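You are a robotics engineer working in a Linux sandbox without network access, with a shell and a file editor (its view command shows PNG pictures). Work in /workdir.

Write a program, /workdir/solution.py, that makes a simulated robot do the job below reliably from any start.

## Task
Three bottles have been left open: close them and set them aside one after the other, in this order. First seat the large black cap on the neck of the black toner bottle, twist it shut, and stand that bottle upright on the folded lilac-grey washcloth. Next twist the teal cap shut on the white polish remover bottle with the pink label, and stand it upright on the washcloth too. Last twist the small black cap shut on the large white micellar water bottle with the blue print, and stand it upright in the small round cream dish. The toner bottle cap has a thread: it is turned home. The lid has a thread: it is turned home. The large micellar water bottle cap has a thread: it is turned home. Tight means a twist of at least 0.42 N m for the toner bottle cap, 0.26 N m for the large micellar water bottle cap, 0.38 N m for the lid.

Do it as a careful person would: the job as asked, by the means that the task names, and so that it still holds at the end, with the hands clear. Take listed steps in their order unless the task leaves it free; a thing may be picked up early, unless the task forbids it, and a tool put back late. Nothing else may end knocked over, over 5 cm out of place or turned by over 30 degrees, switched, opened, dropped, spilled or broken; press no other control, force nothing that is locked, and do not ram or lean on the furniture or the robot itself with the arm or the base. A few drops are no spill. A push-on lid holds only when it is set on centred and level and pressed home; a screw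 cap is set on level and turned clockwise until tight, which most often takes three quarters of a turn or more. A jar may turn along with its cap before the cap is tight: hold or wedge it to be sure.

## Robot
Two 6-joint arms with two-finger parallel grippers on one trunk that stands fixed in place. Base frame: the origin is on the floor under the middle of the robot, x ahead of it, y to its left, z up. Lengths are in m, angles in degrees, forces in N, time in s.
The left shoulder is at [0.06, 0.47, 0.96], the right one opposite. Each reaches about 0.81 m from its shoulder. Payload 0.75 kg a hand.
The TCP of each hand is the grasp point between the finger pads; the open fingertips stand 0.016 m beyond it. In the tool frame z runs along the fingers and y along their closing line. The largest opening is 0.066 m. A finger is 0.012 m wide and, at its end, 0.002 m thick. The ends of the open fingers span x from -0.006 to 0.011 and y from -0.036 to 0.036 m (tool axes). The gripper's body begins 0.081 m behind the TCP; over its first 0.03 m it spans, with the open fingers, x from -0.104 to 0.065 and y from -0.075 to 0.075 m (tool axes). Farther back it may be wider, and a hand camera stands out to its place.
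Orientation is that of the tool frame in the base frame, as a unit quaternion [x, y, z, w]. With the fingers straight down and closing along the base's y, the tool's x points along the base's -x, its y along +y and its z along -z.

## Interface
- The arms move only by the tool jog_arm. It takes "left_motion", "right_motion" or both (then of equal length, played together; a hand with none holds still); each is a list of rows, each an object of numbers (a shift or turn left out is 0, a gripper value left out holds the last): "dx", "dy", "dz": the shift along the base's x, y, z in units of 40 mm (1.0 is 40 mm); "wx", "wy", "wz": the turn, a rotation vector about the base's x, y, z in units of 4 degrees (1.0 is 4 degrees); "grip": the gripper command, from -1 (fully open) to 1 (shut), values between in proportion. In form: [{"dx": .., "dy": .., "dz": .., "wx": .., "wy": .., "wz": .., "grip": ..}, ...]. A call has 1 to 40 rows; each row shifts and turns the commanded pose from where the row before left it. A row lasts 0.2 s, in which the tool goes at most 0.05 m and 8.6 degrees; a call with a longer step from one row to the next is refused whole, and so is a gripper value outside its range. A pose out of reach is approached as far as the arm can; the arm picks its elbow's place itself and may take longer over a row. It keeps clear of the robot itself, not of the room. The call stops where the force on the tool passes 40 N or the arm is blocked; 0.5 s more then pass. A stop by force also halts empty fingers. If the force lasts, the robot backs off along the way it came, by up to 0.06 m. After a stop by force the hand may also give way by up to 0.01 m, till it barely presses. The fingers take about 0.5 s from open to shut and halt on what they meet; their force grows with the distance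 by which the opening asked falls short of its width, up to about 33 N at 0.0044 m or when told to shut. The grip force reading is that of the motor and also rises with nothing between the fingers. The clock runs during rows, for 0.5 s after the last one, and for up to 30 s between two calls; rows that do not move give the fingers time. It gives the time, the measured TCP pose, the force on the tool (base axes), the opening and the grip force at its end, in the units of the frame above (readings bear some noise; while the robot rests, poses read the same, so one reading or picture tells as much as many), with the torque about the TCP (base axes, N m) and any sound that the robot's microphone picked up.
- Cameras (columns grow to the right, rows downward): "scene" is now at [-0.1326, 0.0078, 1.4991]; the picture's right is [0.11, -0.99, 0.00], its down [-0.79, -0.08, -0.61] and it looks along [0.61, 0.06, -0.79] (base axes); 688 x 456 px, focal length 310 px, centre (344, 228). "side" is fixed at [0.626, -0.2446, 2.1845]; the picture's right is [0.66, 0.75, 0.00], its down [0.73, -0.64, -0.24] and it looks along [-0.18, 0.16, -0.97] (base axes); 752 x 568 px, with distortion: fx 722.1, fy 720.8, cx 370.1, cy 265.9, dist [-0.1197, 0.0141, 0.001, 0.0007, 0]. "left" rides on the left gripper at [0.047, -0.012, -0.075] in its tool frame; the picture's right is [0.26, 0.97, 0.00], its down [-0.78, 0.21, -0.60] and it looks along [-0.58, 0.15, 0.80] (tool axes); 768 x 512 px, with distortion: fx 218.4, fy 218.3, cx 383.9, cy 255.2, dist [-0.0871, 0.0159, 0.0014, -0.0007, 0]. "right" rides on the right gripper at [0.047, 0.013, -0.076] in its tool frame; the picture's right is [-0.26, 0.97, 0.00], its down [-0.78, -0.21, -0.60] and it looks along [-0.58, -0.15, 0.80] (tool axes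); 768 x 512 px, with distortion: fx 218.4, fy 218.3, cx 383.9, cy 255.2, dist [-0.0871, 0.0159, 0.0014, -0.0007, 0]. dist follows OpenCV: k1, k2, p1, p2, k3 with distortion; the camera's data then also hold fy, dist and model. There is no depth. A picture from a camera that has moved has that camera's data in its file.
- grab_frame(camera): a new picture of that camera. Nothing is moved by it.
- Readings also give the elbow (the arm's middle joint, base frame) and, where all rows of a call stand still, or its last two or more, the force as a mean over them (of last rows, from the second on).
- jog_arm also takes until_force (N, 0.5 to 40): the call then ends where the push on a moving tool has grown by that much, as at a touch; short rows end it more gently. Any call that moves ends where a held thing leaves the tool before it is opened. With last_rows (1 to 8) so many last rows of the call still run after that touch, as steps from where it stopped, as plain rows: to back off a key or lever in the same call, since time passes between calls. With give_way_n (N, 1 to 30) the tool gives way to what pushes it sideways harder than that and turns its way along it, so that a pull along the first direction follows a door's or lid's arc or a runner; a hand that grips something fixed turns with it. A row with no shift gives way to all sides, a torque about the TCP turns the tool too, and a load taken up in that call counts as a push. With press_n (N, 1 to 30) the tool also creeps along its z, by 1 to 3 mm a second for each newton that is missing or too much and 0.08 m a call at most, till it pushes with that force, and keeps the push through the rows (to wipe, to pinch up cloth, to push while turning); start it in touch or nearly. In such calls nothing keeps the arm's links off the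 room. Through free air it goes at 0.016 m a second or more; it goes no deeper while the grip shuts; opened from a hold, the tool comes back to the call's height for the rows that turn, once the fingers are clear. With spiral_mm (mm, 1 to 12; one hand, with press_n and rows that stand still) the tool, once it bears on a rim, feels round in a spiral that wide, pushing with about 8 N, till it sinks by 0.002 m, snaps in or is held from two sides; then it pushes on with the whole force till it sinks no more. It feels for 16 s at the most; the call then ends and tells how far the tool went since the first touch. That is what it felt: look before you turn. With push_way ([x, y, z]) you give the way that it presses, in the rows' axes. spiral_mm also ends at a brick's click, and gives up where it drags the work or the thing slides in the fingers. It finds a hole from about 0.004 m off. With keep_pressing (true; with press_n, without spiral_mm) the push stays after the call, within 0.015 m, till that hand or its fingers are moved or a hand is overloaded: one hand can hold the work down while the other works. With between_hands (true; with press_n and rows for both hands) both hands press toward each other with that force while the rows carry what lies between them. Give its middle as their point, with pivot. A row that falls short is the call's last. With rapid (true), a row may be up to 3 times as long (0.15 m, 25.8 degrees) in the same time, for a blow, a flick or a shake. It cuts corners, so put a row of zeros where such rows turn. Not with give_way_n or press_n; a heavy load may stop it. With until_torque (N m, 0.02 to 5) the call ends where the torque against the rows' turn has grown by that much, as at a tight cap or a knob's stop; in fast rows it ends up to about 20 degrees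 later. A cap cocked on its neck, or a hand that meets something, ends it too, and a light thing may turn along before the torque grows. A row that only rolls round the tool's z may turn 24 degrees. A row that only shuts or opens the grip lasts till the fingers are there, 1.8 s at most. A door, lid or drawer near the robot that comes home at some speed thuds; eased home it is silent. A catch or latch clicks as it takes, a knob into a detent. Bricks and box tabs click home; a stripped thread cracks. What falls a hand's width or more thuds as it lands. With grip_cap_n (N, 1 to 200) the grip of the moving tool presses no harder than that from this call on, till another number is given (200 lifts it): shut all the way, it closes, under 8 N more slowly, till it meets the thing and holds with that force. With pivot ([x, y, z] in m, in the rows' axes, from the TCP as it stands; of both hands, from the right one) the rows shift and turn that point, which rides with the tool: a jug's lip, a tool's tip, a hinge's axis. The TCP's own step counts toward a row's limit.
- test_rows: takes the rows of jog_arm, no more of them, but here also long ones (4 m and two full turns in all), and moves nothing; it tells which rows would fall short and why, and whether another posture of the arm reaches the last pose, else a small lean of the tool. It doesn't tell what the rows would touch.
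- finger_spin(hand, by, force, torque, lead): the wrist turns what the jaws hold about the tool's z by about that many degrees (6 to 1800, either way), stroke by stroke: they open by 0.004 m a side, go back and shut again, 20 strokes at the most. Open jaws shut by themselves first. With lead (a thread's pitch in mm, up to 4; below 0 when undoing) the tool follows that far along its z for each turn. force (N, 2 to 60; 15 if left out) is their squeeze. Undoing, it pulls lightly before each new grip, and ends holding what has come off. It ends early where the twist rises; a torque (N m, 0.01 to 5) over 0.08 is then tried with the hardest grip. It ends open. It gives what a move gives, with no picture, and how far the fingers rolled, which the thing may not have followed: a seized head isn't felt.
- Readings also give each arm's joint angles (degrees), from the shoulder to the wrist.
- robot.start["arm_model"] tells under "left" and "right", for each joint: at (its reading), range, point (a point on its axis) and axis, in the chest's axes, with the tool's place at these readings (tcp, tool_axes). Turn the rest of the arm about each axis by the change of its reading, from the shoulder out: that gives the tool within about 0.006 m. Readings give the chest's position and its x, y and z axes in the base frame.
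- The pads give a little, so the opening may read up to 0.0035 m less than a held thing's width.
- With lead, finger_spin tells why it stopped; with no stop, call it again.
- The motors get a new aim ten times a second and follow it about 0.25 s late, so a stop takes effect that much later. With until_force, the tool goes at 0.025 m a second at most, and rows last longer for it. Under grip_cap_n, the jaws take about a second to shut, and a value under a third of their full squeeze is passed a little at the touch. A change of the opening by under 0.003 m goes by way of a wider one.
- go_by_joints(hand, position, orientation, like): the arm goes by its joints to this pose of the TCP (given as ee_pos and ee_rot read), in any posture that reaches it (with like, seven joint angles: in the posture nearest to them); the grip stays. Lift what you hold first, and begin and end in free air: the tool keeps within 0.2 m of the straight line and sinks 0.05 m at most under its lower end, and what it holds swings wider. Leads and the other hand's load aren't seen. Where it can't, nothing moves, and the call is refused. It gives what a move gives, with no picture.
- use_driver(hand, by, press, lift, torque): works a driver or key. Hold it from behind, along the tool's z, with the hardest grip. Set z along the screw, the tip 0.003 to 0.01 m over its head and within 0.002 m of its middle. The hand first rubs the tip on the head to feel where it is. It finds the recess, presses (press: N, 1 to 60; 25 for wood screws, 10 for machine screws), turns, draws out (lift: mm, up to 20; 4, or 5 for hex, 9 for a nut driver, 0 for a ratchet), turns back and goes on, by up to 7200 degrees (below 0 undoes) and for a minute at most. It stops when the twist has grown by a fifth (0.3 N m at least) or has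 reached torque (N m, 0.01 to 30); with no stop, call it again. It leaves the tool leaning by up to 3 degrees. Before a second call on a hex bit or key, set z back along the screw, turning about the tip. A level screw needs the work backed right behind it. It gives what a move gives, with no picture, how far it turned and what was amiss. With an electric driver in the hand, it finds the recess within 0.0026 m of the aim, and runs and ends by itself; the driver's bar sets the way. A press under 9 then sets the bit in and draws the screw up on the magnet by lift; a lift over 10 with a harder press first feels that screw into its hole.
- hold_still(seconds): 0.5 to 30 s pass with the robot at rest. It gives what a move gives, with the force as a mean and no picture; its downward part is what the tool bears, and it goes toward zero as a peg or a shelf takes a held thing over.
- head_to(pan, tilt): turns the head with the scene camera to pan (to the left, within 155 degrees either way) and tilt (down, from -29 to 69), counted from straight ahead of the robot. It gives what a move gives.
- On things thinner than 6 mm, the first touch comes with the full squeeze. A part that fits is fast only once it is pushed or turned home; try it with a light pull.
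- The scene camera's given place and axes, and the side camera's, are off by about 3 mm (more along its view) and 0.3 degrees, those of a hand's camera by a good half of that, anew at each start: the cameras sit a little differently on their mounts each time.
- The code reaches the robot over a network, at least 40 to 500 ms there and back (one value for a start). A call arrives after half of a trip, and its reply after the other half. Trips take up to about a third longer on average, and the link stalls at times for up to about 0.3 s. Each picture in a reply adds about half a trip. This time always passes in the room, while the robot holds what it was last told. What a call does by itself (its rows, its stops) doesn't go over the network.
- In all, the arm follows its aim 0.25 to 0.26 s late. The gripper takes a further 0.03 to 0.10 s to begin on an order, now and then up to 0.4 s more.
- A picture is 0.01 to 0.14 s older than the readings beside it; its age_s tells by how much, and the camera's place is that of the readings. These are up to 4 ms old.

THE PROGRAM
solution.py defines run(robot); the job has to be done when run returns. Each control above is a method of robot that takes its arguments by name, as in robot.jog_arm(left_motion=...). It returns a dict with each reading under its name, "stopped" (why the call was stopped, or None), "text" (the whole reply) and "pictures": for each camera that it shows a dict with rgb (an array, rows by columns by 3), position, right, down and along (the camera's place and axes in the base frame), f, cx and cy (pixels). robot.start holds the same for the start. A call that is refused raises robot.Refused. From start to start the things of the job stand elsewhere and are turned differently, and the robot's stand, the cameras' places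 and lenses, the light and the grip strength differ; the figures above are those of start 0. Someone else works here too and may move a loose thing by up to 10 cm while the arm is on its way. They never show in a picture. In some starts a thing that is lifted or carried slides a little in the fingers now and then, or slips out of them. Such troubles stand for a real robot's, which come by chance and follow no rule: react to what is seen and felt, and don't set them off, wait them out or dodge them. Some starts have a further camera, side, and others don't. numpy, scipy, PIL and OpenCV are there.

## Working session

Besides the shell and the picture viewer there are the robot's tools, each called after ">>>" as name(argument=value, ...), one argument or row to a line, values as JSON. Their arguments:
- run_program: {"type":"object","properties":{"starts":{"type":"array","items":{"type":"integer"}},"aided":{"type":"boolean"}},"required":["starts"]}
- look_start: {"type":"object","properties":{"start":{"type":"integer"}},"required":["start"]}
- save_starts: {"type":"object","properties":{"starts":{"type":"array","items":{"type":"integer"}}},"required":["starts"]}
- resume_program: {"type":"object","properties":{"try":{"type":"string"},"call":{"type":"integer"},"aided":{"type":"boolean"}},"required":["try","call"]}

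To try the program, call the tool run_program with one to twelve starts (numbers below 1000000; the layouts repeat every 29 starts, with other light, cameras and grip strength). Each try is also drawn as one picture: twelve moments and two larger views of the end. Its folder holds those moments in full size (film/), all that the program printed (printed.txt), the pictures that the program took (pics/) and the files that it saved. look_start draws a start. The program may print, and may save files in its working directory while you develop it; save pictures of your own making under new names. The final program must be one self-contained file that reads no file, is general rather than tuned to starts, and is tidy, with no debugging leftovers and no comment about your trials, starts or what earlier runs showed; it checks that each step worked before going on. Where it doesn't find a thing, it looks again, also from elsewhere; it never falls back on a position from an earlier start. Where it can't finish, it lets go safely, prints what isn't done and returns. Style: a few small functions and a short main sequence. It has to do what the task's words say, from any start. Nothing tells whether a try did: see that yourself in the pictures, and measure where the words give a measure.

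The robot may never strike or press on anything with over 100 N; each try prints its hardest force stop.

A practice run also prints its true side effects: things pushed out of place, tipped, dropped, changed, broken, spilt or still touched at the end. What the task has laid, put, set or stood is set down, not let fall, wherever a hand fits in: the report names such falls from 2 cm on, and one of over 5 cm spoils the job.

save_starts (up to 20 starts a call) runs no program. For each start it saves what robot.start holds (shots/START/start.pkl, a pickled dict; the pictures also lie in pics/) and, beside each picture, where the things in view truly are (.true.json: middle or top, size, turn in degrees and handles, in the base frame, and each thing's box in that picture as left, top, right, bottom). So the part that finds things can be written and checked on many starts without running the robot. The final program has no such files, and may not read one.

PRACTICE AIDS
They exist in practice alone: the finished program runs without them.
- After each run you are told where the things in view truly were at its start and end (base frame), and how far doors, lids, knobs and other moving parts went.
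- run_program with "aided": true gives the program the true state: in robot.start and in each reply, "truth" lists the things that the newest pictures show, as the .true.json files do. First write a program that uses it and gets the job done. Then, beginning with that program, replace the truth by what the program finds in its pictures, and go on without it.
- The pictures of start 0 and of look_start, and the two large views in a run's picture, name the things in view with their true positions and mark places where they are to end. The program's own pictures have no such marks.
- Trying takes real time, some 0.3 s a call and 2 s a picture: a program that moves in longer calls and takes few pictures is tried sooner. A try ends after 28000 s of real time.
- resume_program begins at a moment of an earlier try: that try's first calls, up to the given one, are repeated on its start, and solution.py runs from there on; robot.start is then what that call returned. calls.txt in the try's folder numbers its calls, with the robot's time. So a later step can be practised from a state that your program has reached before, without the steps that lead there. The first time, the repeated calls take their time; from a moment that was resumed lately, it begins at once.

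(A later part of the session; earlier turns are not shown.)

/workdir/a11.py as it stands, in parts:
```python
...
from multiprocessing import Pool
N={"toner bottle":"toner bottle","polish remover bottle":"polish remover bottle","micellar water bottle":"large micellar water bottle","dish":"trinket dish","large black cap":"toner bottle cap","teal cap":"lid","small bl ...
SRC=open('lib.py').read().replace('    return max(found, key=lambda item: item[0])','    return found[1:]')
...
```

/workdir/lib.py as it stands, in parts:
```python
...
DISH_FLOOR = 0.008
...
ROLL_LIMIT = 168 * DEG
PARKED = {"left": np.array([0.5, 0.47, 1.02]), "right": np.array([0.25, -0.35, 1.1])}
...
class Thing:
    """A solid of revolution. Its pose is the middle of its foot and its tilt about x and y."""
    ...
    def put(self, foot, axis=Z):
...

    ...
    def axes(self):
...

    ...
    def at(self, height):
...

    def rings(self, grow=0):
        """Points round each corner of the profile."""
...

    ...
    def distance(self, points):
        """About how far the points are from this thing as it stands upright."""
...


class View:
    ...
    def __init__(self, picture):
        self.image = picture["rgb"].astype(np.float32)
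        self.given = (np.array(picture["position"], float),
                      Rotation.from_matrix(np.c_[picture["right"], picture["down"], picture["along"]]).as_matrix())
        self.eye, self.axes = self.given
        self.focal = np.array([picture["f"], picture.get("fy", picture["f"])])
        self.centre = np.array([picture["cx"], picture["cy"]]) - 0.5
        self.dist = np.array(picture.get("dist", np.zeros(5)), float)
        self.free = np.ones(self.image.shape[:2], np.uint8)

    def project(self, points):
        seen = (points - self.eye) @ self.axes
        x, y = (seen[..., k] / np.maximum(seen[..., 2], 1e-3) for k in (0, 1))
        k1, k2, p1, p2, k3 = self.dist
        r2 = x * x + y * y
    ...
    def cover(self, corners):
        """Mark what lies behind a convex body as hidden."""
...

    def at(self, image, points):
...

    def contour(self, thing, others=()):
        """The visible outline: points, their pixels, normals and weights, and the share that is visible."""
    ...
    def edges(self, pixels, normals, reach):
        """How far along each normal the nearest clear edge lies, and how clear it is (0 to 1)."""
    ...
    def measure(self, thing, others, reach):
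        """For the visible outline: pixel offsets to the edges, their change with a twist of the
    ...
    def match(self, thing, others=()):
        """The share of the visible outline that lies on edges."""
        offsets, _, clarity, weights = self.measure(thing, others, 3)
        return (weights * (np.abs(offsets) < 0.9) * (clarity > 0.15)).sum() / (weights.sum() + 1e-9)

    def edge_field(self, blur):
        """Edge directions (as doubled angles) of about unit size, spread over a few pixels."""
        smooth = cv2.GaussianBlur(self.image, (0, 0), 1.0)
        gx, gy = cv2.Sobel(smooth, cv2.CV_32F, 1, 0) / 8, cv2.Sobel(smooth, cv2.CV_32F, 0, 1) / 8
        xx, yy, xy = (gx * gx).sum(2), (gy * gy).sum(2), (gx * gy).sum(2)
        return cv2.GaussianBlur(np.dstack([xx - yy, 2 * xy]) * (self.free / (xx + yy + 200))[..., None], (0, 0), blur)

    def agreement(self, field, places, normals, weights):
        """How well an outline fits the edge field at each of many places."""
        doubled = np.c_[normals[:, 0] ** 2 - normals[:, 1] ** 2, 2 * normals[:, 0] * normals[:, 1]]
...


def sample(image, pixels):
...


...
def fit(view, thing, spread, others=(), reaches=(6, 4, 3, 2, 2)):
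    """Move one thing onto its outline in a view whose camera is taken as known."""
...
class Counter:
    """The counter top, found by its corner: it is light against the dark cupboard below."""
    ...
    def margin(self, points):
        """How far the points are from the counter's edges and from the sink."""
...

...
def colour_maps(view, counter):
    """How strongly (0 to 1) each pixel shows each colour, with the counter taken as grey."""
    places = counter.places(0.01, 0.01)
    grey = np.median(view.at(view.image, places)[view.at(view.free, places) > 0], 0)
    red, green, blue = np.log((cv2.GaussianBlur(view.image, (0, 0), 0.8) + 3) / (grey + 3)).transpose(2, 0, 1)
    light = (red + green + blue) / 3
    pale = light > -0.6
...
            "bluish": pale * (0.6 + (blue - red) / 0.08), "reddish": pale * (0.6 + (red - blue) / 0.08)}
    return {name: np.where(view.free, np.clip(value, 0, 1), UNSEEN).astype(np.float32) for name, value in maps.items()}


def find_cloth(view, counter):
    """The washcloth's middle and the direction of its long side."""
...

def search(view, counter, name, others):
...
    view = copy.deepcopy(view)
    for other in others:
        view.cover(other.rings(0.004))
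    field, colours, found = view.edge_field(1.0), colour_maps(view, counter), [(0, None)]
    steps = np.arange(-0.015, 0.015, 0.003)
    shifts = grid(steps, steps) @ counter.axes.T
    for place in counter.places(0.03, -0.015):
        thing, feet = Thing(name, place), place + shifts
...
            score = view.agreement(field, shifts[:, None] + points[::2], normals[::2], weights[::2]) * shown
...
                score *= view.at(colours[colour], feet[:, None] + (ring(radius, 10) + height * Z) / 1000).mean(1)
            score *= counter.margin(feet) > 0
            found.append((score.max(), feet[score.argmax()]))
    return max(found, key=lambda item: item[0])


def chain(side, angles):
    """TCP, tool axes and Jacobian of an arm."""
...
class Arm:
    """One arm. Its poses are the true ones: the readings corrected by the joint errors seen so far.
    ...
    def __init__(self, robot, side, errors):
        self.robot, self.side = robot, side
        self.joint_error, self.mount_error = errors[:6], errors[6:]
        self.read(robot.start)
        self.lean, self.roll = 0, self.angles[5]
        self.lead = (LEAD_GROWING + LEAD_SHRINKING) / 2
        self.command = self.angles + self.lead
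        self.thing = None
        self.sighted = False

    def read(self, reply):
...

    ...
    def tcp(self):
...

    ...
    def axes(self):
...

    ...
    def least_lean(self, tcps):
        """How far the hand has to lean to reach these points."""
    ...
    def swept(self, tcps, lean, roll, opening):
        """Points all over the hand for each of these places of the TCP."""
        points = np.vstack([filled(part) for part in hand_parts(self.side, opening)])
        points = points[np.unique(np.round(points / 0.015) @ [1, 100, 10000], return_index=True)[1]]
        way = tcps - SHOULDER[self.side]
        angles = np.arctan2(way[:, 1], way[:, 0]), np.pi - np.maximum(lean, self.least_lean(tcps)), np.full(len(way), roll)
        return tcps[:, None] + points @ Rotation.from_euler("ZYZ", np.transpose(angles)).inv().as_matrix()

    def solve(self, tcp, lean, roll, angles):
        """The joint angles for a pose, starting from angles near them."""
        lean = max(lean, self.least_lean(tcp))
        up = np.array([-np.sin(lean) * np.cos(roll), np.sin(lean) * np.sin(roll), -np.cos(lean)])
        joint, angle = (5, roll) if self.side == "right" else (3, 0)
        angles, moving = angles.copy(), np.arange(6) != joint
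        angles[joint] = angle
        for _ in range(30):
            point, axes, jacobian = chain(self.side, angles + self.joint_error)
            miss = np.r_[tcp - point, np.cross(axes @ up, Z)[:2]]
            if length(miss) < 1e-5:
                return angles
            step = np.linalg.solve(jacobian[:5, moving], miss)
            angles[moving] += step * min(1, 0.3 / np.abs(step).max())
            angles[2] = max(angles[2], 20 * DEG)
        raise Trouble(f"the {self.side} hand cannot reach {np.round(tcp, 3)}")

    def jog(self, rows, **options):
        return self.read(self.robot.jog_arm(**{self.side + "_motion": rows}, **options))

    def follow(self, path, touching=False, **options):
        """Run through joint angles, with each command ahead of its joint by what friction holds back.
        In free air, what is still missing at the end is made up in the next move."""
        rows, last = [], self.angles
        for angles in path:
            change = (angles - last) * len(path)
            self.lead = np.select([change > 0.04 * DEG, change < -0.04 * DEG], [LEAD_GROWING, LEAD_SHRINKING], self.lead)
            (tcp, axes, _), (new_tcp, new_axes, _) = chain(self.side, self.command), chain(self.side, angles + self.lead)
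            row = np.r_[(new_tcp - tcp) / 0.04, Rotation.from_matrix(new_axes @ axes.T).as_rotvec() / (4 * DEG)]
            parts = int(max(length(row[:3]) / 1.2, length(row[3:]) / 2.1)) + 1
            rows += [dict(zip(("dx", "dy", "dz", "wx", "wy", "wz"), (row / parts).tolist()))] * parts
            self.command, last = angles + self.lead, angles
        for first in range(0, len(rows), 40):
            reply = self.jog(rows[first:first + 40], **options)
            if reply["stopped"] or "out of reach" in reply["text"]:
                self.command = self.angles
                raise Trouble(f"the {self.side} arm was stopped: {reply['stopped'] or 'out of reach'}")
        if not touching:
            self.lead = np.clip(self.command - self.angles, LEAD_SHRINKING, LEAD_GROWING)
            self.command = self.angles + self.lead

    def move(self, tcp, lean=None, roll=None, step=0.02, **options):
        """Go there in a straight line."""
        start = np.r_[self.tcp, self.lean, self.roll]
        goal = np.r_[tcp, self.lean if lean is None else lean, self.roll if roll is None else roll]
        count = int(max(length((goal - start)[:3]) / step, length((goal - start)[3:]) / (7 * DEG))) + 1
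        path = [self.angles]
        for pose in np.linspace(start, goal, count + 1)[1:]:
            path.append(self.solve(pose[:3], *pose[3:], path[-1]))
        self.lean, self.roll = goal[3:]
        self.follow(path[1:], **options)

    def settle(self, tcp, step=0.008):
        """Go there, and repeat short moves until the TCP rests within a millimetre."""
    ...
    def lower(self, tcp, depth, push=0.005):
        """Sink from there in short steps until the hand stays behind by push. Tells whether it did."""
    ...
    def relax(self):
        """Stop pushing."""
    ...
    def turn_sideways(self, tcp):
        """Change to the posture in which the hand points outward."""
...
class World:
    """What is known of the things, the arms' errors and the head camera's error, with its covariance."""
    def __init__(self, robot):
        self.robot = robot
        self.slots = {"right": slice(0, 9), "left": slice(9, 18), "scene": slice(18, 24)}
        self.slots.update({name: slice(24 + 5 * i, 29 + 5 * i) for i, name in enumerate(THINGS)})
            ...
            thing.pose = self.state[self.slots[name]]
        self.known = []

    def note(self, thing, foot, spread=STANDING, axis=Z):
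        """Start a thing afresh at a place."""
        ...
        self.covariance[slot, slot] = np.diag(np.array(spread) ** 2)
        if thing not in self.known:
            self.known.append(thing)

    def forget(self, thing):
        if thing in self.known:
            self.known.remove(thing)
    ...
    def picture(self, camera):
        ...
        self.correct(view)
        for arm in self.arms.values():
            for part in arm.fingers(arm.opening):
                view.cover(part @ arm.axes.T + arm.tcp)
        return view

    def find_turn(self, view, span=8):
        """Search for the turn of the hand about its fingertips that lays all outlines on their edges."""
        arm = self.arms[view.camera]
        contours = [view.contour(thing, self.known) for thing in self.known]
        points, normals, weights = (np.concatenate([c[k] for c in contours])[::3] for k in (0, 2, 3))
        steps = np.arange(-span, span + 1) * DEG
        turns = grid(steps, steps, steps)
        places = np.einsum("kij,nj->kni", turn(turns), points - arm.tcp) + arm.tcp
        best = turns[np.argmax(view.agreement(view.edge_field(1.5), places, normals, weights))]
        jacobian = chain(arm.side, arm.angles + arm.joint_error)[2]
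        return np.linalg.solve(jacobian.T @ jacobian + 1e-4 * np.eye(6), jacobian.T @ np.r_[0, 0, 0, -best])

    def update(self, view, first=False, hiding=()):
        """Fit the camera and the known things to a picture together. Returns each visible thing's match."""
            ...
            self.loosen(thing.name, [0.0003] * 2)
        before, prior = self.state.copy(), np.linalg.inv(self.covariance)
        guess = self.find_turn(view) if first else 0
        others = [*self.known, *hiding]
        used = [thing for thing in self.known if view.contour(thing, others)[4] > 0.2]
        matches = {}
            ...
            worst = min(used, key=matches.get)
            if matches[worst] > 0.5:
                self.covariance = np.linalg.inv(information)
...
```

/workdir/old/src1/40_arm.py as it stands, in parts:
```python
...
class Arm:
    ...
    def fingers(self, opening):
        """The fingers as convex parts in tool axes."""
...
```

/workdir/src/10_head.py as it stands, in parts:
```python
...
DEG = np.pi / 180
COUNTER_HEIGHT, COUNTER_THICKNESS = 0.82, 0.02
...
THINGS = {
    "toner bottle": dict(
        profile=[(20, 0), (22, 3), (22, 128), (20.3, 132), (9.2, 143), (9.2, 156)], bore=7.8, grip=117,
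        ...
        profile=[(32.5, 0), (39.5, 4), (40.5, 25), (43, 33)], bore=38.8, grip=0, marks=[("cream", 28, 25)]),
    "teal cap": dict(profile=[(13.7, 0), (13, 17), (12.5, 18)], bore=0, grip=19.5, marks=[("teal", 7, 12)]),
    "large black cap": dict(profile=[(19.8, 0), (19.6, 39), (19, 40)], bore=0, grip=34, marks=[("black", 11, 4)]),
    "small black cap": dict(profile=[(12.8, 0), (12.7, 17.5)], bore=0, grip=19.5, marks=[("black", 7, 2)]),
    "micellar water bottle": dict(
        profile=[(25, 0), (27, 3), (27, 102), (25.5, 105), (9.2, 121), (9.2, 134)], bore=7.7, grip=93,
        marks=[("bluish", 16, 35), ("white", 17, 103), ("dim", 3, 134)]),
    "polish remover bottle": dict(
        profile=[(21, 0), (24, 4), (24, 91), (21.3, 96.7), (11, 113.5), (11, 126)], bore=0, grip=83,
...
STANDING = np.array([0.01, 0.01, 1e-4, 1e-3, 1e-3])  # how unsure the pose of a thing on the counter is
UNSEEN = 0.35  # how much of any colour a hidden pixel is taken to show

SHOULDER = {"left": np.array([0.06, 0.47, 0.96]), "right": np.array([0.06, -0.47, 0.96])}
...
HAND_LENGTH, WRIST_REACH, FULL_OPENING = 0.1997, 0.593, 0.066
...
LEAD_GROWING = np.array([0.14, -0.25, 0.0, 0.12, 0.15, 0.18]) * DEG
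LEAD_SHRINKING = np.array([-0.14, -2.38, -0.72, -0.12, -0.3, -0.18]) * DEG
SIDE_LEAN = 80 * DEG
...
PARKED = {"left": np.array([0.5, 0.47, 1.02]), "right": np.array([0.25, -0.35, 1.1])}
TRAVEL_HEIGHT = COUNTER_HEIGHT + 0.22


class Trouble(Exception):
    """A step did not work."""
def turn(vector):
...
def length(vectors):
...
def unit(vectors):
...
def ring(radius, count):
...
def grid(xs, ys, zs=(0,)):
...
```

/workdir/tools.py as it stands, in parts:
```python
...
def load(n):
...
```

```bash
cd /workdir && python3 - <<'E'
def sub(p,*pairs):
    s=open(p).read()
    for a,b in pairs:
        assert a in s,(p,a); s=s.replace(a,b)
    open(p,'w').write(s)
sub('src/30_view.py',('+ 200))','+ 100))'),
('''        """The share of the visible outline that lies on edges."""
        offsets, _, clarity, weights = self.measure(thing, others, 3)
        return (weights * (np.abs(offsets) < 0.9) * (clarity > 0.15)).sum() / (weights.sum() + 1e-9)
''','''        """The share of the visible outline that lies on edges of its own direction."""
        points, pixels, normals, weights, _ = self.contour(thing, others)
        if not len(points):
            return 0
        field = sample(self.edge_field(1.0), pixels)
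        aligned = (field * doubled(normals)).sum(1) > 0.01 + 0.6 * length(field)
        return np.average(aligned & (np.abs(self.edges(pixels, normals, 3)[0]) < 1.2), weights=weights)
'''),
('''        smooth = cv2.GaussianBlur(self.image, (0, 0), 1.0)
        gx, gy = cv2.Sobel(smooth, cv2.CV_32F, 1, 0) / 8, cv2.Sobel(smooth, cv2.CV_32F, 0, 1) / 8
        xx, yy, xy = (gx * gx).sum(2), (gy * gy).sum(2), (gx * gy).sum(2)
        return cv2.GaussianBlur(np.dstack([xx - yy, 2 * xy]) * (self.free / (xx + yy + 100))[..., None], (0, 0), blur)
''','''        return cv2.GaussianBlur(self.directions * self.free[..., None], (0, 0), blur)
'''),
('''        self.free = np.ones(self.image.shape[:2], np.uint8)
''','''        self.free = np.ones(self.image.shape[:2], np.uint8)
        smooth = cv2.GaussianBlur(self.image, (0, 0), 1.0)
        gx, gy = cv2.Sobel(smooth, cv2.CV_32F, 1, 0) / 8, cv2.Sobel(smooth, cv2.CV_32F, 0, 1) / 8
        xx, yy, xy = (gx * gx).sum(2), (gy * gy).sum(2), (gx * gy).sum(2)
        self.directions = np.dstack([xx - yy, 2 * xy]) / (xx + yy + 100)[..., None]
'''),
('''        doubled = np.c_[normals[:, 0] ** 2 - normals[:, 1] ** 2, 2 * normals[:, 0] * normals[:, 1]]
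        return (self.at(field, places) * doubled).sum(2) @ weights / (weights.sum() + 1e-9)

''','''        return (self.at(field, places) * doubled(normals)).sum(2) @ weights / (weights.sum() + 1e-9)


def doubled(normals):
    return np.c_[normals[:, 0] ** 2 - normals[:, 1] ** 2, 2 * normals[:, 0] * normals[:, 1]]

'''))
p='src/35_find.py'; s=open(p).read()
s=s[:s.index("def search")]
s=s.replace('''    maps = {"black": -light / 0.9, "dim": 0.3 - light / 0.4, "white": 0.2 + light / 0.35, "teal": (green - red) / 0.15,
            "cream": pale * (red - blue) / 0.15, "lilac": pale * (np.minimum(red, blue) - green) / 0.035,
''','''    lilac = np.clip(pale * (np.minimum(red, blue) - green) / 0.035, 0, 1)
    maps = {"black": -light / 0.9, "dim": 0.4 - light / 0.4, "white": 0.1 + light / 0.3 - 0.5 * lilac,
            "teal": (green - red) / 0.15, "cream": pale * (red - blue) / 0.15, "lilac": lilac,
''')
s+='''def search(views, counter, name, others):
    """Look all over the counter for a thing. Returns how like it the best place is, and that place."""
    steps, places = np.arange(-0.0135, 0.015, 0.003), counter.places(0.03, -0.015)
    shifts = grid(steps, steps) @ counter.axes.T
    feet, scores = places[:, None] + shifts, np.zeros((len(places), len(shifts)))
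    for view in copy.deepcopy(views):
        for other in others:
            view.cover(other.rings(0.003))
        field, colours = view.edge_field(1.0), colour_maps(view, counter)
        for i, place in enumerate(places):
            thing = Thing(name, place)
            points, _, normals, weights, shown = view.contour(thing)
            if shown > 0.3:
                score = view.agreement(field, shifts[:, None] + points[::2], normals[::2], weights[::2]) * shown
                for colour, radius, height in thing.marks:
                    score *= view.at(colours[colour], feet[i, :, None] + (ring(radius, 10) + height * Z) / 1000).mean(1)
                scores[i] += score / len(views)
    scores *= counter.margin(feet) > 0
    return scores.max(), feet.reshape(-1, 3)[scores.argmax()]


'''
open(p,'w').write(s)

p='src/40_arm.py'; s=open(p).read()
a=s.index("    def follow"); b=s.index("    def move")
s=s[:a]+'''    def send(self, commands):
        """Run through commanded joint angles."""
        rows = []
        for command in commands:
            (tcp, axes, _), (new_tcp, new_axes, _) = chain(self.side, self.command), chain(self.side, command)
            row = np.r_[(new_tcp - tcp) / 0.04, Rotation.from_matrix(new_axes @ axes.T).as_rotvec() / (4 * DEG)]
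            parts = int(max(length(row[:3]) / 1.2, length(row[3:]) / 2.1)) + 1
            rows += [dict(zip(("dx", "dy", "dz", "wx", "wy", "wz"), (row / parts).tolist()))] * parts
            self.command = command
        for first in range(0, len(rows), 40):
            reply = self.jog(rows[first:first + 40])
            if reply["stopped"] or "out of reach" in reply["text"]:
                self.command = self.angles
                raise Trouble(f"the {self.side} arm was stopped: {reply['stopped'] or 'out of reach'}")

    def follow(self, path, touching=False):
        """Run through joint angles, with each command ahead of its joint by what friction holds back.
        In free air, what is still missing at the end is made up in the next move."""
        commands = []
        for angles, change in zip(path, np.diff([self.angles, *path], axis=0) * len(path)):
            self.lead = np.select([change > 0.04 * DEG, change < -0.04 * DEG], [LEAD_GROWING, LEAD_SHRINKING], self.lead)
            commands.append(angles + self.lead)
        self.send(commands)
        if not touching:
            self.lead = np.clip(self.command - self.angles, LEAD_SHRINKING, LEAD_GROWING)
            self.command = self.angles + self.lead

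    def spin(self, angle):
        """Roll the wrist alone."""
        self.roll += angle
        self.send([self.command + np.eye(6)[5] * angle])

'''+s[b:]
s=s.replace('''    def jog(self, rows, **options):
        return self.read(self.robot.jog_arm(**{self.side + "_motion": rows}, **options))''','''    def jog(self, rows):
        return self.read(self.robot.jog_arm(**{self.side + "_motion": rows}))''')
s=s.replace("step=0.02, **options):","step=0.02, touching=False):").replace("self.follow(path[1:], **options)","self.follow(path[1:], touching)")
s=s.replace('''    def solve(self''','''    def way_in(self, tcp, thing):
        """The points by which the open hand comes to its grip on a thing: from above, or from the side."""
        if self.side == "right":
            return np.array([[*tcp[:2], TRAVEL_HEIGHT], tcp + (thing.height - thing.grip_height + 0.032) * Z, tcp])
        out = unit((tcp - SHOULDER[self.side]) * [1, 1, 0])
        far, near = SHOULDER[self.side] + 0.46 * out, tcp - 0.06 * out
        return np.array([[*far[:2], SIDE_TRAVEL_HEIGHT], [*near[:2], SIDE_TRAVEL_HEIGHT], near, tcp])

    def solve(self''')
open(p,'w').write(s)
sub('src/10_head.py',("TRAVEL_HEIGHT = COUNTER_HEIGHT + 0.22\n","TRAVEL_HEIGHT, SIDE_TRAVEL_HEIGHT = COUNTER_HEIGHT + 0.22, COUNTER_HEIGHT + 0.115\n"))

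p='src/50_world.py'; s=open(p).read()
s=s.replace('''        for arm in self.arms.values():
            for part in arm.fingers(arm.opening):
                view.cover(part @ arm.axes.T + arm.tcp)
        return view
''','''        for arm in self.arms.values():
            for part in arm.parts(camera):
                view.cover(part)
        return view

    def attach(self, arm, thing):
        """From now on the thing rides with the hand."""
        self.forget(thing)
        self.riding[thing] = arm, (thing.foot - arm.tcp) @ arm.axes, thing.axis @ arm.axes

    def carried(self):
        """The things that ride with a hand, at their present places."""
        for thing, (arm, foot, axis) in self.riding.items():
            thing.put(arm.tcp + arm.axes @ foot, arm.axes @ axis)
        return list(self.riding)
''')
s=s.replace("        self.known = []\n","        self.known, self.riding = [], {}\n")
s=s.replace('''        if thing not in self.known:
            self.known.append(thing)

    def forget(self, thing):
''','''        self.forget(thing)
        self.known.append(thing)

    def forget(self, thing):
        self.riding.pop(thing, None)
''')
s=s.replace("def update(self, view, first=False, hiding=()):","def update(self, view):")
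s=s.replace('''        before, prior = self.state.copy(), np.linalg.inv(self.covariance)
        guess = self.find_turn(view) if first else 0
        others = [*self.known, *hiding]
''','''        others = self.known + self.carried()
        before, prior = self.state.copy(), np.linalg.inv(self.covariance)
        first = view.camera in self.arms and not self.arms[view.camera].joint_error.any()
        guess = self.find_turn(view) if first else 0
''').replace("matches[worst] > 0.5","matches[worst] > GOOD_MATCH")
open(p,'w').write(s+'\n')
sub('src/10_head.py',("UNSEEN =","GOOD_MATCH = 0.45\nUNSEEN ="))
sub('src/40_arm.py',("        self.thing = None\n        self.sighted = False\n",""))
E
cat > src/60_plan.py <<'E'
def room(points, things):
    """How near each set of points comes to the things."""
    return np.min([thing.distance(points).min(-1) for thing in things] + [np.full(points.shape[:-2], AMPLE_ROOM)], 0)


def along(corners, count):
    return np.concatenate([np.linspace(a, b, count) for a, b in zip(corners, corners[1:])])


def top_grip(arm, thing, others):
    """The room that the best grip from above leaves, with its lean and roll."""
    way = arm.way_in(thing.at(thing.grip_height), thing)
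    least = arm.least_lean(way[1])
    options = [(0, roll) for roll in sorted(np.arange(-150, 151, 15) * DEG, key=abs) if least < 0]
    options += [(lean, 0) for lean in np.array([12, 24, 36]) * DEG if lean > least]
    best = (-1, 0, 0)
    for lean, roll in options:
        left = room(arm.swept(along(way, 3), lean, roll, FULL_OPENING), others).min()
        if left > best[0] + 0.001 + 0.02 * (lean - best[1]):
            best = (left, lean, roll)
        if left >= AMPLE_ROOM:
            break
    return best


def side_grip(bottle):
    """Where the left hand holds a bottle: as high as the right hand leaves room for."""
    return bottle.at(bottle.height - 0.058) + 0.003 * unit((bottle.foot - SHOULDER["left"]) * [1, 1, 0])


def working_room(world, bottle, cap, others):
    """The least room that the hands have if the bottle is closed where it stands."""
    left, right, top = world.left, world.right, bottle.at(bottle.height + cap.grip_height)
    if right.least_lean(top + 0.02 * Z) > 0 or left.least_lean(side_grip(bottle)) > SIDE_LEAN - 25 * DEG:
        return -1
    holding = left.swept(along(left.way_in(side_grip(bottle), bottle), 5), SIDE_LEAN, 0, FULL_OPENING)
    twisting = np.r_[ring(0.04, 20) + top - 0.03 * Z, ring(0.08, 40) + top + 0.03 * Z]
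    return min(room(holding, others).min(), room(twisting, others), top_grip(right, cap, others + [bottle])[0])


def work_place(world, bottle, cap):
    """Where to close the bottle: where it stands if that will do, else the roomiest place near it."""
    others = [thing for thing in world.known if thing not in (bottle, cap)]
    best = working_room(world, bottle, cap, others), bottle.foot
    if best[0] > ENOUGH_ROOM:
        return bottle.foot
    lean = top_grip(world.right, bottle, others + [cap])[1]
    for place in sorted(world.counter.places(0.01, bottle.radius + 0.015), key=lambda place: length(place - bottle.foot)):
        moved = Thing(bottle.name, place)
        left = min(room(moved.rings(), others + [cap]), working_room(world, moved, cap, others))
        if left > best[0]:
            left = min(left, top_grip(world.right, moved, others + [cap], lean)[0])
        if left > best[0] + 0.001:
            best = left, place
        if left >= AMPLE_ROOM:
            break
    if best[0] < 0:
        raise Trouble(f"there is no room to close the {bottle.name}")
    return best[1]


def route(world, arm, bottle, goal, roll):
    """TCP points by which a held bottle gets over goal: low, short, above the counter and clear of the things."""
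    grip, best = arm.tcp - bottle.foot, (np.inf, None)
    for lift in (0.032, 0.052):
        for via in [(bottle.foot + goal) / 2, *world.counter.places(0.03, 0)]:
            corners = np.array([[*point[:2], COUNTER_HEIGHT + lift] for point in (bottle.foot, via, goal)])
            feet = along(corners, 12)
            cost = length(np.diff(corners, axis=0)).sum() + 4 * lift - 2 * min(world.counter.margin(feet).min(), 0.03)
            if cost < best[0]:
                hand = arm.swept(feet + grip, arm.lean, np.linspace(arm.roll, roll, len(feet)), arm.opening)
                rooms = np.minimum(room(hand, world.known), room(feet[:, None] + bottle.rings() - bottle.foot, world.known))
                cost += 1000 * ((AMPLE_ROOM - rooms) ** 2).sum()
            if cost < best[0]:
                best = cost, corners + grip
    return best[1]


E
python3 - <<'E'
def sub(p,*pairs):
    s=open(p).read()
    for a,b in pairs:
        assert a in s,(p,a); s=s.replace(a,b)
    open(p,'w').write(s)
sub('/workdir/src/60_plan.py',("def top_grip(arm, thing, others):","def top_grip(arm, thing, others, held_lean=None):"),
("    for lean, roll in options:\n","    for lean, roll in (option for option in options if held_lean in (None, option[0])):\n"))
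sub('/workdir/src/40_arm.py',("np.full(len(way), roll)","np.ones(len(way)) * roll"))
sub('/workdir/src/10_head.py',("TRAVEL_HEIGHT, SIDE","ENOUGH_ROOM, AMPLE_ROOM = 0.008, 0.018\nTRAVEL_HEIGHT, SIDE"))
E
cat > sub.py <<'E'
def sub(p,*pairs):
    import glob
    p=glob.glob(f'/workdir/src/{p}*')[0] if '/' not in p else '/workdir/'+p
    s=open(p).read()
    for a,b in pairs:
        assert s.count(a)==1,(p,s.count(a),a); s=s.replace(a,b)
    open(p,'w').write(s)
E
cat src/*.py > lib.py
cat > a12.py <<'E'
from tools import *
from lib import *
import time,types,sys
from multiprocessing import Pool
N={"toner bottle":"toner bottle","polish remover bottle":"polish remover bottle","micellar water bottle":"large micellar water bottle","dish":"trinket dish","large black cap":"toner bottle cap","teal cap":"lid","small black cap":"large micellar water bottle cap"}
def one(n):
    s,T=load(n); w=World(types.SimpleNamespace(start=s)); t0=time.time()
    c=w.counter=Counter.__new__(Counter); c.corner=np.array([*T['toner bottle cap']['centre'][:2],.82])+[-.06,-.002,0]; c.axes=turn(-45*DEG*Z)
    for k,t in w.things.items(): w.note(t,[*T[N[k]]['centre'][:2],.82])
    out=f'{n}'
    for b,cp in (("toner bottle","large black cap"),("polish remover bottle","teal cap"),("micellar water bottle","small black cap")):
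        b,cp=w.things[b],w.things[cp]; others=[t for t in w.known if t not in (b,cp)]
        try: p=work_place(w,b,cp)
        except Trouble: out+=' NOROOM'; p=b.foot
        out+=' |'
        if length(p-b.foot)>0:
            g=top_grip(w.right,b,others+[cp]); out+=f' move {length(p-b.foot)*1e3:.0f} to {((p-c.corner)@c.axes*100)[:2].round()} pick {g[0]*1e3:.0f},{g[1]/DEG:.0f},{g[2]/DEG:.0f}'
        b.put(p); g=top_grip(w.right,cp,others+[b]); out+=f' room {working_room(w,b,cp,others)*1e3:.0f} L{length((p-SHOULDER["left"])[:2]):.2f} cap {g[1]/DEG:.0f},{g[2]/DEG:.0f}'
        w.forget(b); w.forget(cp)
    return out+f' {time.time()-t0:.0f}s'
print('\n'.join(Pool(2).map(one,range(29))))
E
time OMP_NUM_THREADS=1 python3 a12.py
```

```text
0 | room 18 L0.71 cap 0,0 | move 97 to [20.  4.] pick 18,0,0 room 18 L0.75 cap 0,45 | move 177 to [20.  5.] pick 18,0,0 room 18 L0.75 cap 0,0 1s
1 | move 36 to [15.  5.] pick 18,0,0 room 17 L0.75 cap 0,-30 | move 173 to [15.  5.] pick 18,12,0 room 17 L0.75 cap 0,45 | move 188 to [15.  5.] pick 18,0,0 room 13 L0.75 cap 0,0 6s
2 | room 13 L0.69 cap 0,-45 | move 69 to [17.  5.] pick 18,0,0 room 18 L0.74 cap 0,45 | move 151 to [19.  6.] pick 18,0,0 room 18 L0.75 cap 0,-15 1s
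3 | move 18 to [13.  4.] pick 18,0,0 room 18 L0.68 cap 0,-30 | move 81 to [19.  5.] pick 18,0,0 room 18 L0.74 cap 0,45 | move 142 to [21.  8.] pick 18,0,0 room 18 L0.75 cap 0,-15 2s
4 | move 20 to [13.  4.] pick 18,0,0 room 18 L0.70 cap 0,-30 | move 96 to [17.  5.] pick 18,0,-30 room 18 L0.74 cap 0,45 | move 127 to [20.  9.] pick 18,0,0 room 18 L0.75 cap 0,-30 1s
5 | room 15 L0.73 cap 0,-30 | move 107 to [15.  4.] pick 18,12,0 room 18 L0.75 cap 0,45 | move 123 to [15.  5.] pick 18,0,0 room 13 L0.75 cap 0,0 7s
6 | room 18 L0.71 cap 0,-15 | move 93 to [20.  4.] pick 18,0,0 room 18 L0.75 cap 0,45 | move 172 to [21.  8.] pick 18,0,0 room 17 L0.75 cap 0,-15 1s
7 | room 12 L0.69 cap 0,-30 | move 91 to [18.  4.] pick 18,0,-30 room 18 L0.75 cap 0,45 | move 154 to [19.  6.] pick 18,0,0 room 18 L0.75 cap 0,-15 1s
8 | room 18 L0.73 cap 0,0 | move 92 to [19.  5.] pick 18,0,0 room 18 L0.74 cap 0,-45 | move 107 to [20.  5.] pick 18,0,0 room 18 L0.75 cap 0,0 1s
9 | room 18 L0.73 cap 0,0 | move 71 to [20.  4.] pick 18,0,45 room 18 L0.75 cap 0,-45 | move 140 to [21.  8.] pick 18,0,0 room 18 L0.75 cap 0,-15 0s
10 | room 18 L0.71 cap 0,-30 | move 102 to [18.  4.] pick 18,0,0 room 18 L0.75 cap 0,45 | move 180 to [20.  9.] pick 18,0,0 room 18 L0.75 cap 0,-30 1s
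11 | move 132 to [ 5. 16.] pick 18,0,0 room 18 L0.64 cap 0,-30 | move 101 to [14.  6.] pick 18,0,-30 room 18 L0.75 cap 0,-60 | move 269 to [ 5. 17.] pick 18,0,0 room 18 L0.63 cap 24,0 11s
12 | room 18 L0.74 cap 0,-30 | move 101 to [15.  5.] pick 18,12,0 room 17 L0.75 cap 0,45 | move 166 to [15.  5.] pick 18,0,0 room 13 L0.75 cap 0,0 6s
13 | room 12 L0.72 cap 0,-45 | move 36 to [15.  7.] pick 18,12,0 room 18 L0.73 cap 0,-60 | move 182 to [15.  5.] pick 18,12,0 room 13 L0.74 cap 0,0 2s
14 | move 16 to [12.  4.] pick 18,0,0 room 17 L0.74 cap 0,-45 | move 54 to [14.  6.] pick 18,0,0 room 18 L0.75 cap 0,-60 | move 238 to [5. 5.] pick 18,0,0 room 15 L0.67 cap 0,75 9s
15 | room 15 L0.68 cap 0,-45 | move 75 to [14.  7.] pick 18,0,0 room 18 L0.69 cap 0,-45 | move 110 to [21.  8.] pick 18,0,0 room 18 L0.75 cap 0,-15 1s
16 | room 18 L0.72 cap 0,-30 | move 39 to [15.  7.] pick 18,12,0 room 18 L0.73 cap 0,-60 | move 136 to [15.  5.] pick 18,12,0 room 13 L0.74 cap 0,0 2s
17 | room 18 L0.63 cap 0,-30 | move 97 to [18.  5.] pick 18,0,0 room 18 L0.68 cap 0,-45 | move 40 to [26.  8.] pick 18,0,0 room 18 L0.75 cap 0,0 1s
18 | room 18 L0.71 cap 0,-30 | move 73 to [16.  6.] pick 18,0,0 room 18 L0.71 cap 0,45 | move 109 to [21.  8.] pick 18,0,0 room 18 L0.75 cap 0,-15 1s
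19 | room 10 L0.65 cap 0,-45 | move 72 to [18.  6.] pick 18,12,0 room 18 L0.71 cap 0,-45 | move 98 to [22.  8.] pick 18,12,0 room 18 L0.75 cap 0,-15 1s
20 | room 14 L0.63 cap 0,-30 | move 76 to [20.  4.] pick 18,0,0 room 18 L0.70 cap 0,-45 | move 38 to [25.  5.] pick 18,0,0 room 18 L0.75 cap 0,0 1s
21 | room 15 L0.67 cap 0,-45 | move 95 to [19.  5.] pick 18,0,0 room 18 L0.74 cap 0,45 | move 149 to [21.  8.] pick 18,0,0 room 18 L0.75 cap 0,-15 1s
22 | room 13 L0.69 cap 0,-45 | move 86 to [17.  5.] pick 18,0,0 room 18 L0.74 cap 0,45 | move 89 to [20.  9.] pick 18,0,0 room 18 L0.75 cap 0,-30 4s
23 | room 15 L0.68 cap 0,-30 | move 60 to [16.  6.] pick 18,0,0 room 18 L0.71 cap 0,45 | move 124 to [21.  8.] pick 18,0,0 room 18 L0.75 cap 0,-15 2s
24 | move 23 to [14.  4.] pick 18,0,0 room 18 L0.74 cap 0,-45 | move 107 to [15.  6.] pick 18,0,-30 room 18 L0.75 cap 0,-60 | move 302 to [5. 5.] pick 18,0,0 room 15 L0.65 cap 0,75 5s
25 | room 18 L0.67 cap 0,0 | move 73 to [18.  6.] pick 18,12,0 room 18 L0.67 cap 0,45 | move 104 to [27.  8.] pick 18,0,0 room 18 L0.75 cap 0,0 1s
26 | move 25 to [13.  4.] pick 18,0,0 room 18 L0.68 cap 0,-30 | move 92 to [19.  5.] pick 18,0,0 room 18 L0.74 cap 0,45 | move 104 to [21.  8.] pick 18,0,0 room 18 L0.75 cap 0,-15 2s
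27 | move 19 to [11.  4.] pick 18,0,0 room 7 L0.65 cap 0,-45 | move 37 to [16.  6.] pick 18,12,0 room 18 L0.69 cap 0,45 | move 69 to [21.  5.] pick 18,0,0 room 18 L0.75 cap 0,0 3s
28 | room 14 L0.73 cap 0,0 | move 70 to [17.  5.] pick 18,0,0 room 18 L0.74 cap 0,-45 | move 142 to [20.  9.] pick 18,0,0 room 18 L0.75 cap 0,-30 1s
real	0m40.977s
user	1m16.892s
sys	0m0.196s
```

```bash
cd /workdir && python3 - <<'E'
from sub import sub
sub('60',("SIDE_LEAN - 25 * DEG","SIDE_LEAN - 20 * DEG"))
sub('50',("        self.known, self.riding = [], {}\n","        self.known, self.riding, self.counter = [], {}, None\n"))
p='src/50_world.py'; s=open(p).read().rstrip('\n')+'''

    def look(self, *cameras):
        """Take pictures and learn from them. Returns the things that are seen where they should be."""
        return {thing for camera in cameras for thing, match in self.update(self.picture(camera)).items() if match > GOOD_MATCH}

    def confirm(self, thing, *cameras):
        if not any(thing in self.look(camera) for camera in cameras):
            raise Trouble(f"the {thing.name} is not where it was")

    def inspect(self, thing, camera):
        """Measure how a carried thing sits in the fingers. Tells whether it was seen."""
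        view, arm = self.picture(camera), self.riding[thing][0]
        self.update(view)
        others, expected, found = self.known + self.carried(), thing.pose.copy(), []
        for shift in grid((0, -0.004, 0.004), [0], (0, 0.004, 0.008)) @ arm.axes.T:
            thing.pose[:] = expected + [*shift, 0, 0]
            found.append((fit(view, thing, [0.002] * 3 + [3 * DEG] * 2, others) - 10 * length(shift), thing.pose.copy()))
        match, thing.pose[:] = max(found, key=lambda item: item[0])
        if match > GOOD_MATCH:
            self.attach(arm, thing)
        self.carried()
        return match > GOOD_MATCH

    def find(self, views, things, least):
        """Search the views for things. Returns those that were not found."""
        for thing in things:
            likeness, foot = search(views, self.counter, thing.name, self.known)
            if likeness > least:
                self.note(thing, foot)
        return [thing for thing in things if thing not in self.known]


'''
open(p,'w').write(s)
E
cat > src/70_steps.py <<'E'
def survey(world, things):
    """Find things afresh: the plain ones with the head's camera, the rest with the right hand's as well."""
    for thing in things:
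        world.forget(thing)
    views = [world.picture("scene")]
    world.counter = world.counter or Counter(views[0])
    missing = world.find(views, things, 0.28)
    world.update(views[0])
    for ahead, rolls in ((0.12, (0, 110, -100)), (0.2, (-50, 50, 160))):
        for roll in rolls:
            world.right.move(world.counter.corner + [ahead, -0.06, 0.23], 0, roll * DEG)
            views.append(world.picture("right"))
            world.update(views[-1])
        missing = world.find(views, missing, 0.06)
        world.look("right")
        if not missing:
            return
    raise Trouble("not found: " + ", ".join(thing.name for thing in missing))


def take(world, arm, thing, grip, lean, roll):
    """Bring the open hand to grip(thing), watching the thing on the way, and close it."""
    for stage in range(len(arm.way_in(grip(thing), thing)) - 1):
        arm.move(arm.way_in(grip(thing), thing)[stage], lean, roll)
        world.confirm(thing, arm.side, "right", "scene")
    arm.settle(arm.way_in(grip(thing), thing)[-2])
    arm.settle(grip(thing))
    world.look(arm.side)
    arm.settle(grip(thing))
    arm.grip(2 * thing.radius + 0.006, 2 * thing.radius, 0)
    check_grip(arm, thing)


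def check_grip(arm, thing):
    if not -0.005 < arm.opening - 2 * thing.radius < 0.002:
        raise Trouble(f"the {arm.side} hand does not hold the {thing.name}")


def let_go(world, arm, thing):
    """Open the hand and draw it back."""
    arm.relax()
    arm.grip(2 * thing.radius + 0.002, 2 * thing.radius + 0.008, FULL_OPENING)
    for point in arm.way_in(arm.tcp, thing)[-2::-1]:
        arm.move(point)


def set_down(world, arm, thing, floor):
    """Lower the held thing until it bears on the floor under it, and let go."""
    world.carried()
    tcp = arm.tcp + (floor + 0.012 - thing.foot[2]) * Z
    arm.settle(tcp)
    arm.lower(tcp, 0.025)
    world.carried()
    world.note(thing, [*thing.foot[:2], floor], [0.003, 0.003, 1e-4, 1e-3, 1e-3])
    let_go(world, arm, thing)


def carry(world, arm, bottle, goal, roll=0):
    """Carry the gripped bottle to just above goal."""
    world.attach(arm, bottle)
    for point, rolled in zip(route(world, arm, bottle, goal, roll), np.linspace(arm.roll, roll, 3)):
        arm.move(point, roll=rolled, step=0.012)
        check_grip(arm, bottle)
    arm.settle(point)


def bring(world, bottle, cap):
    """Stand the bottle where both hands can work on it."""
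    place, right = work_place(world, bottle, cap), world.right
    if length(place - bottle.foot) > 0:
        others = [thing for thing in world.known if thing is not bottle]
        _, lean, roll = top_grip(right, bottle, others)
        take(world, right, bottle, lambda thing: thing.at(thing.grip_height), lean, roll)
        carry(world, right, bottle, place, top_grip(right, Thing(bottle.name, place), others, lean)[2])
        set_down(world, right, bottle, COUNTER_HEIGHT)
        world.confirm(bottle, "right")


def fetch_cap(world, bottle, cap):
    """Pick up the cap and hold it high beside the neck, where the camera sees both."""
    right = world.right
    _, lean, roll = top_grip(right, cap, [thing for thing in world.known if thing is not cap])
    take(world, right, cap, lambda thing: thing.at(thing.grip_height), lean, roll)
    world.attach(right, cap)
    right.move([*right.tcp[:2], TRAVEL_HEIGHT])
    beside = bottle.foot - 0.03 * unit((bottle.foot - SHOULDER["right"]) * [1, 1, 0])
    right.move([*beside[:2], TRAVEL_HEIGHT], roll=0 if lean else -ROLL_LIMIT)
    check_grip(right, cap)
    world.confirm(bottle, "right")


def seat(world, bottle, cap):
    """Set the cap on the neck of the held bottle."""
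    right = world.right
    world.note(bottle, bottle.foot, [0.002, 0.002, 0.0005, DEG, DEG])
    right.move([*right.tcp[:2], bottle.at(bottle.height + cap.grip_height + 0.018)[2]])
    world.confirm(bottle, "right")
    for gap in (0.012, 0.004):
        if not world.inspect(cap, "right") or cap.axis[2] < np.cos(6 * DEG):
            raise Trouble(f"the {cap.name} has slipped")
        tcp = right.tcp + bottle.at(bottle.height + gap) - cap.foot
        right.settle(tcp)
    right.lower(tcp, 0.022)
    world.inspect(cap, "right")
    if cap.foot[2] > bottle.at(bottle.height - 0.004)[2]:
        raise Trouble(f"the {cap.name} did not go over the neck")


def tighten(world, cap, twist):
    """Turn the cap clockwise, stroke by stroke, until it takes the twist with a margin."""
    right, tcp = world.right, world.right.tcp
    for _ in range(4):
        while right.lean == 0 and right.roll < ROLL_LIMIT - 10 * DEG:
            right.spin(15 * DEG if right.twist < 0.15 else 4 * DEG)
            if right.twist > 1.2 * twist + WRIST_FRICTION:
                return
        right.relax()
        right.grip(2 * cap.radius + 0.016)
        right.move(tcp, 0, -ROLL_LIMIT)
        right.settle(tcp - 0.002 * Z)
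        right.grip(0)
    raise Trouble(f"the {cap.name} does not get tight")


def stand(world, bottle, cap, place):
    """Stand the bottle that the left hand holds at its place."""
    world.attach(world.left, cap)
    carry(world, world.left, bottle, place)
    world.look("scene", "right")
    set_down(world, world.left, bottle, place[2])
    world.forget(cap)
    world.left.move(PARKED["left"])
    world.look("scene")


def run(robot):
    world = World(robot)
    left, right, things = world.left, world.right, world.things
    robot.head_to(pan=-5, tilt=50)
    right.move(PARKED["right"], roll=0)
    left.move([0.33, 0.4, 1.1], roll=0)
    left.turn_sideways(PARKED["left"])
    survey(world, list(things.values()))
    middle, lengthways = find_cloth(world.picture("scene"), world.counter)
    for bottle, cap, twist, place in (("toner bottle", "large black cap", 0.42, lambda: middle + 0.07 * lengthways),
                                      ("polish remover bottle", "teal cap", 0.38, lambda: middle - 0.01 * lengthways),
                                      ("micellar water bottle", "small black cap", 0.26, lambda: things["dish"].at(DISH_FLOOR))):
        bottle, cap = things[bottle], things[cap]
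        bring(world, bottle, cap)
        fetch_cap(world, bottle, cap)
        take(world, left, bottle, side_grip, SIDE_LEAN, 0)
        seat(world, bottle, cap)
        tighten(world, cap, twist)
        world.carried()
        world.forget(cap)
        let_go(world, right, cap)
        right.move(PARKED["right"], roll=0)
        stand(world, bottle, cap, place())
E
python3 - <<'E'
import sys; sys.path.insert(0,'/workdir')
from sub import sub
sub('10',("SIDE_LEAN =","WRIST_FRICTION = 0.08\nSIDE_LEAN ="))
E
cat > dev/debug.py <<'E'


# ---- development only ----
import pickle, functools, traceback
np.set_printoptions(precision=4, suppress=True, linewidth=220)
TRUE_NAME={"toner bottle":"toner bottle","polish remover bottle":"polish remover bottle","micellar water bottle":"large micellar water bottle","dish":"trinket dish","large black cap":"toner bottle cap","teal cap":"lid","small black cap":"large micellar water bottle cap"}
TRUTH={}; LOG=[]; NCALL=[0]; LOGF=open('log.txt','w',buffering=1)
def say(*a): print(*a,file=LOGF)
def mm(v): return (np.asarray(v)*1e3).round(1)
class Spy:
    def __init__(s,robot): s.r=robot; s.start=robot.start; s.Refused=robot.Refused; s.take(robot.start)
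    def take(s,r):
        for t in r.get('truth',[]): TRUTH[t['name']]=dict(t,n=NCALL[0])
    def __getattr__(s,name):
        def call(**k):
            r=getattr(s.r,name)(**k); NCALL[0]+=1; s.take(r)
            if name=='grab_frame': return r
            h=k.get('hand') or ('left' if 'left_motion' in k else 'right')
            opts=' '.join(f"{a[0].upper()}{len(b)}{'g' if 'grip' in b[0] else ''}" if 'motion' in a else f'{a}={b}' for a,b in k.items() if a not in('hand','position','orientation','like'))
            extra=[l for l in r['text'].split('\n') if l.split(':')[0] not in s.start and 'joints allow' not in l and 'mean force' not in l and 'stops so far' not in l]
            say(f"#{NCALL[0]} {r['t']:.0f}s {name if name!='jog_arm' else ''}{opts} p",r[h+'_ee_pos'],'F',r[h+'_ft_force'],'T',r[h+'_torque'],'o',r[h+'_opening'],r[h+'_finger_force'],'q',r[h+'_joint angles'][4:],*extra,*(['STOP',r['stopped']] if r['stopped'] else []))
            return r
        return call
def error_of(t):
    T=TRUTH.get(TRUE_NAME[t.name])
    if not T: return ''
    return f"err{mm(t.at(T['size'][2]/2)-T['centre'])} yaw {T['yaw']:.0f} tilt {T['tilt']} z{T['foot_top_z']}"+('' if T['n']>=NCALL[0] else f" (at #{T['n']})")
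def draw(view,things,tag=''):
    im=(view.image*(.75+.25*view.free[...,None])).astype(np.uint8); im=cv2.resize(im,None,fx=2,fy=2,interpolation=cv2.INTER_CUBIC)
    for t in things:
        for u in view.contour(t,things)[1]:
            cv2.circle(im,tuple(np.round((u*2+.5)*16).astype(int).tolist()),8,(0,255,0),-1,cv2.LINE_AA,4)
    cv2.imwrite(f'fit_{NCALL[0]:03d}_{view.camera}{tag}.jpg',im[:,:,::-1],[1,80])
_update=World.update
def update(self,view,*a,**k):
    arm=self.arms.get(view.camera); p0=arm.tcp if arm else view.eye; R0=view.axes
    m=_update(self,view,*a,**k); self.last_view=view
    say(f'#{NCALL[0]} LOOK',view.camera,'shift',mm((arm.tcp if arm else view.eye)-p0),Rotation.from_matrix(view.axes@R0.T).as_rotvec(degrees=True).round(1),' '.join(f'{t.name[:3]}={v:.2f}' for t,v in m.items()),*(((arm.joint_error/DEG).round(1),mm(arm.mount_error)) if arm else ()))
    draw(view,self.known+self.carried())
    return m
World.update=update
_inspect=World.inspect
def inspect(self,thing,*a):
    ok=_inspect(self,thing,*a); arm,f,ax=self.riding[thing]; o=self.known+self.carried()
    say('  HELD',thing.name,ok,f'{self.last_view.match(thing,o):.2f}',mm(f),ax.round(3),'foot',thing.foot,error_of(thing)); draw(self.last_view,o)
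    return ok
World.inspect=inspect
_follow=Arm.follow
def follow(self,path,touching=False):
    q0=self.angles.copy(); c0=self.command.copy(); _follow(self,path,touching)
    LOG.append((NCALL[0],self.side,q0,c0,np.array(path),self.angles.copy(),touching,self.opening))
    say('     miss',mm(self.tcp-chain(self.side,path[-1]+self.joint_error)[0]),((self.angles-path[-1])/DEG).round(2))
Arm.follow=follow
_search=search
def search(views,counter,name,others):
    r=_search(views,counter,name,others); say('  SEARCH',name,len(views),round(r[0],3),r[1],error_of(Thing(name,r[1])))
    if len(views)>1: pickle.dump(([{k:(v.astype(np.uint8) if k=='image' else v) for k,v in w.__dict__.items() if k!='directions'} for w in views],counter.__dict__),open(f'views_{NCALL[0]:03d}.pkl','wb'))
    return r
def traced(f):
    @functools.wraps(f)
    def g(*a,**k):
        ts=[x for x in a if isinstance(x,Thing)]
        say(f'>> {f.__name__} #{NCALL[0]}',*[t.name for t in ts])
        try: r=f(*a,**k)
        except Trouble as e: say(f'!! {f.__name__} #{NCALL[0]}',e); raise
        say(f'<< {f.__name__} #{NCALL[0]}','' if r is None else str(r).replace('\n',''),*[f'| {t.name[:3]} {t.foot} {error_of(t)}' for t in ts])
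        return r
    return g
for _n in 'survey take let_go set_down carry bring fetch_cap seat tighten stand work_place route find_cloth recover close'.split():
    if _n in globals(): globals()[_n]=traced(globals()[_n])
_run=run
def run(robot):
    try: _run(Spy(robot))
    except Exception: say(traceback.format_exc()); print(traceback.format_exc()[-400:])
    pickle.dump(LOG,open('moves.pkl','wb'))
E
cat > build.sh <<'E'
cd /workdir; cat src/*.py > lib.py; cat src/*.py dev/debug.py > solution.py; python3 -c "import lib"
E
sh build.sh
```

```text
(no output)
```

>>> run_program(
  starts=[0],
  aided=true,
)

```text
start 0: the program ran to its end; ended at 339 s after 196 calls; force stops 0; side effects: nail remover is still touched; nail remover/cap is still touched; picture: runs/009_start0/film.png
truly, at the start (base frame, m): toner bottle middle [0.4, -0.158, 0.898], turned 88.0 degrees; washcloth middle [0.589, 0.177, 0.825], its own corners [[0.654, 0.322, 0.823], [0.438, 0.142, 0.823], [0.441, 0.136, 0.829], [0.656, 0.316, 0.829]], 53% lying open; polish remover bottle middle [0.511, -0.196, 0.886], turned -155.0 degrees; large micellar water bottle middle [0.528, -0.327, 0.887], turned 59.0 degrees; trinket dish middle [0.45, -0.017, 0.837], turned -53.0 degrees; toner bottle cap middle [0.304, -0.078, 0.84], turned -135.0 degrees; lid middle [0.346, -0.035, 0.829], turned -135.0 degrees; large micellar water bottle cap middle [0.396, -0.071, 0.829], turned -135.0 degrees; door knob middle [0.57, -0.591, 0.977], turned to -0.0 degrees (shut 0.0, open 50.0)
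truly, at the end (base frame, m): toner bottle middle [0.642, 0.222, 0.906], turned 127.0 degrees; washcloth middle [0.589, 0.177, 0.825], its own corners [[0.654, 0.322, 0.823], [0.438, 0.142, 0.823], [0.441, 0.136, 0.829], [0.656, 0.316, 0.829]], 53% lying open; polish remover bottle middle [0.428, -0.184, 0.889], turned -148.0 degrees; large micellar water bottle middle [0.528, -0.327, 0.887], turned 59.0 degrees; trinket dish middle [0.45, -0.017, 0.837], turned -53.0 degrees; lid middle [0.428, -0.185, 0.953], turned 58.0 degrees; large micellar water bottle cap middle [0.396, -0.071, 0.829], turned -135.0 degrees; cold tap middle [0.847, -0.167, 0.866], turned to 0.0 degrees (shut 0.0, open 120.0); door knob middle [0.57, -0.591, 0.977], turned to -0.0 degrees (shut 0.0, open 50.0)
truly, parts that move: door knob turns from 0 (shut) to 50 (open) degrees: -0 at the start, -0 to -0 on the way, -0 at the end; cold tap turns from 0 (shut) to 120 (open) degrees: 0 at the start, 0 to 0 on the way, 0 at the end; hot tap turns from 0 (shut) to 120 (open) degrees: 0 at the start, 0 to 0 on the way, 0 at the end; floss box lid turns from 0 (shut) to 110 (open) degrees: -0 at the start, -0 to -0 on the way, -0 at the end; bronzer compact lid turns from 0 (shut) to 110 (open) degrees: -0 at the start, -0 to -0 on the way, -0 at the end
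15, in run
    try: _run(Spy(robot))
         ~~~~^^^^^^^^^^^^
  File "solution.py", line 936, in run
    seat(world, bottle, cap)
    ~~~~^^^^^^^^^^^^^^^^^^^^
  File "solution.py", line 1006, in g
    try: r=f(*a,**k)
           ~^^^^^^^^
  File "solution.py", line 890, in seat
    raise Trouble(f"the {cap.name} did not go over the neck")
<run_path>.Trouble: the teal cap did not go over the neck
```

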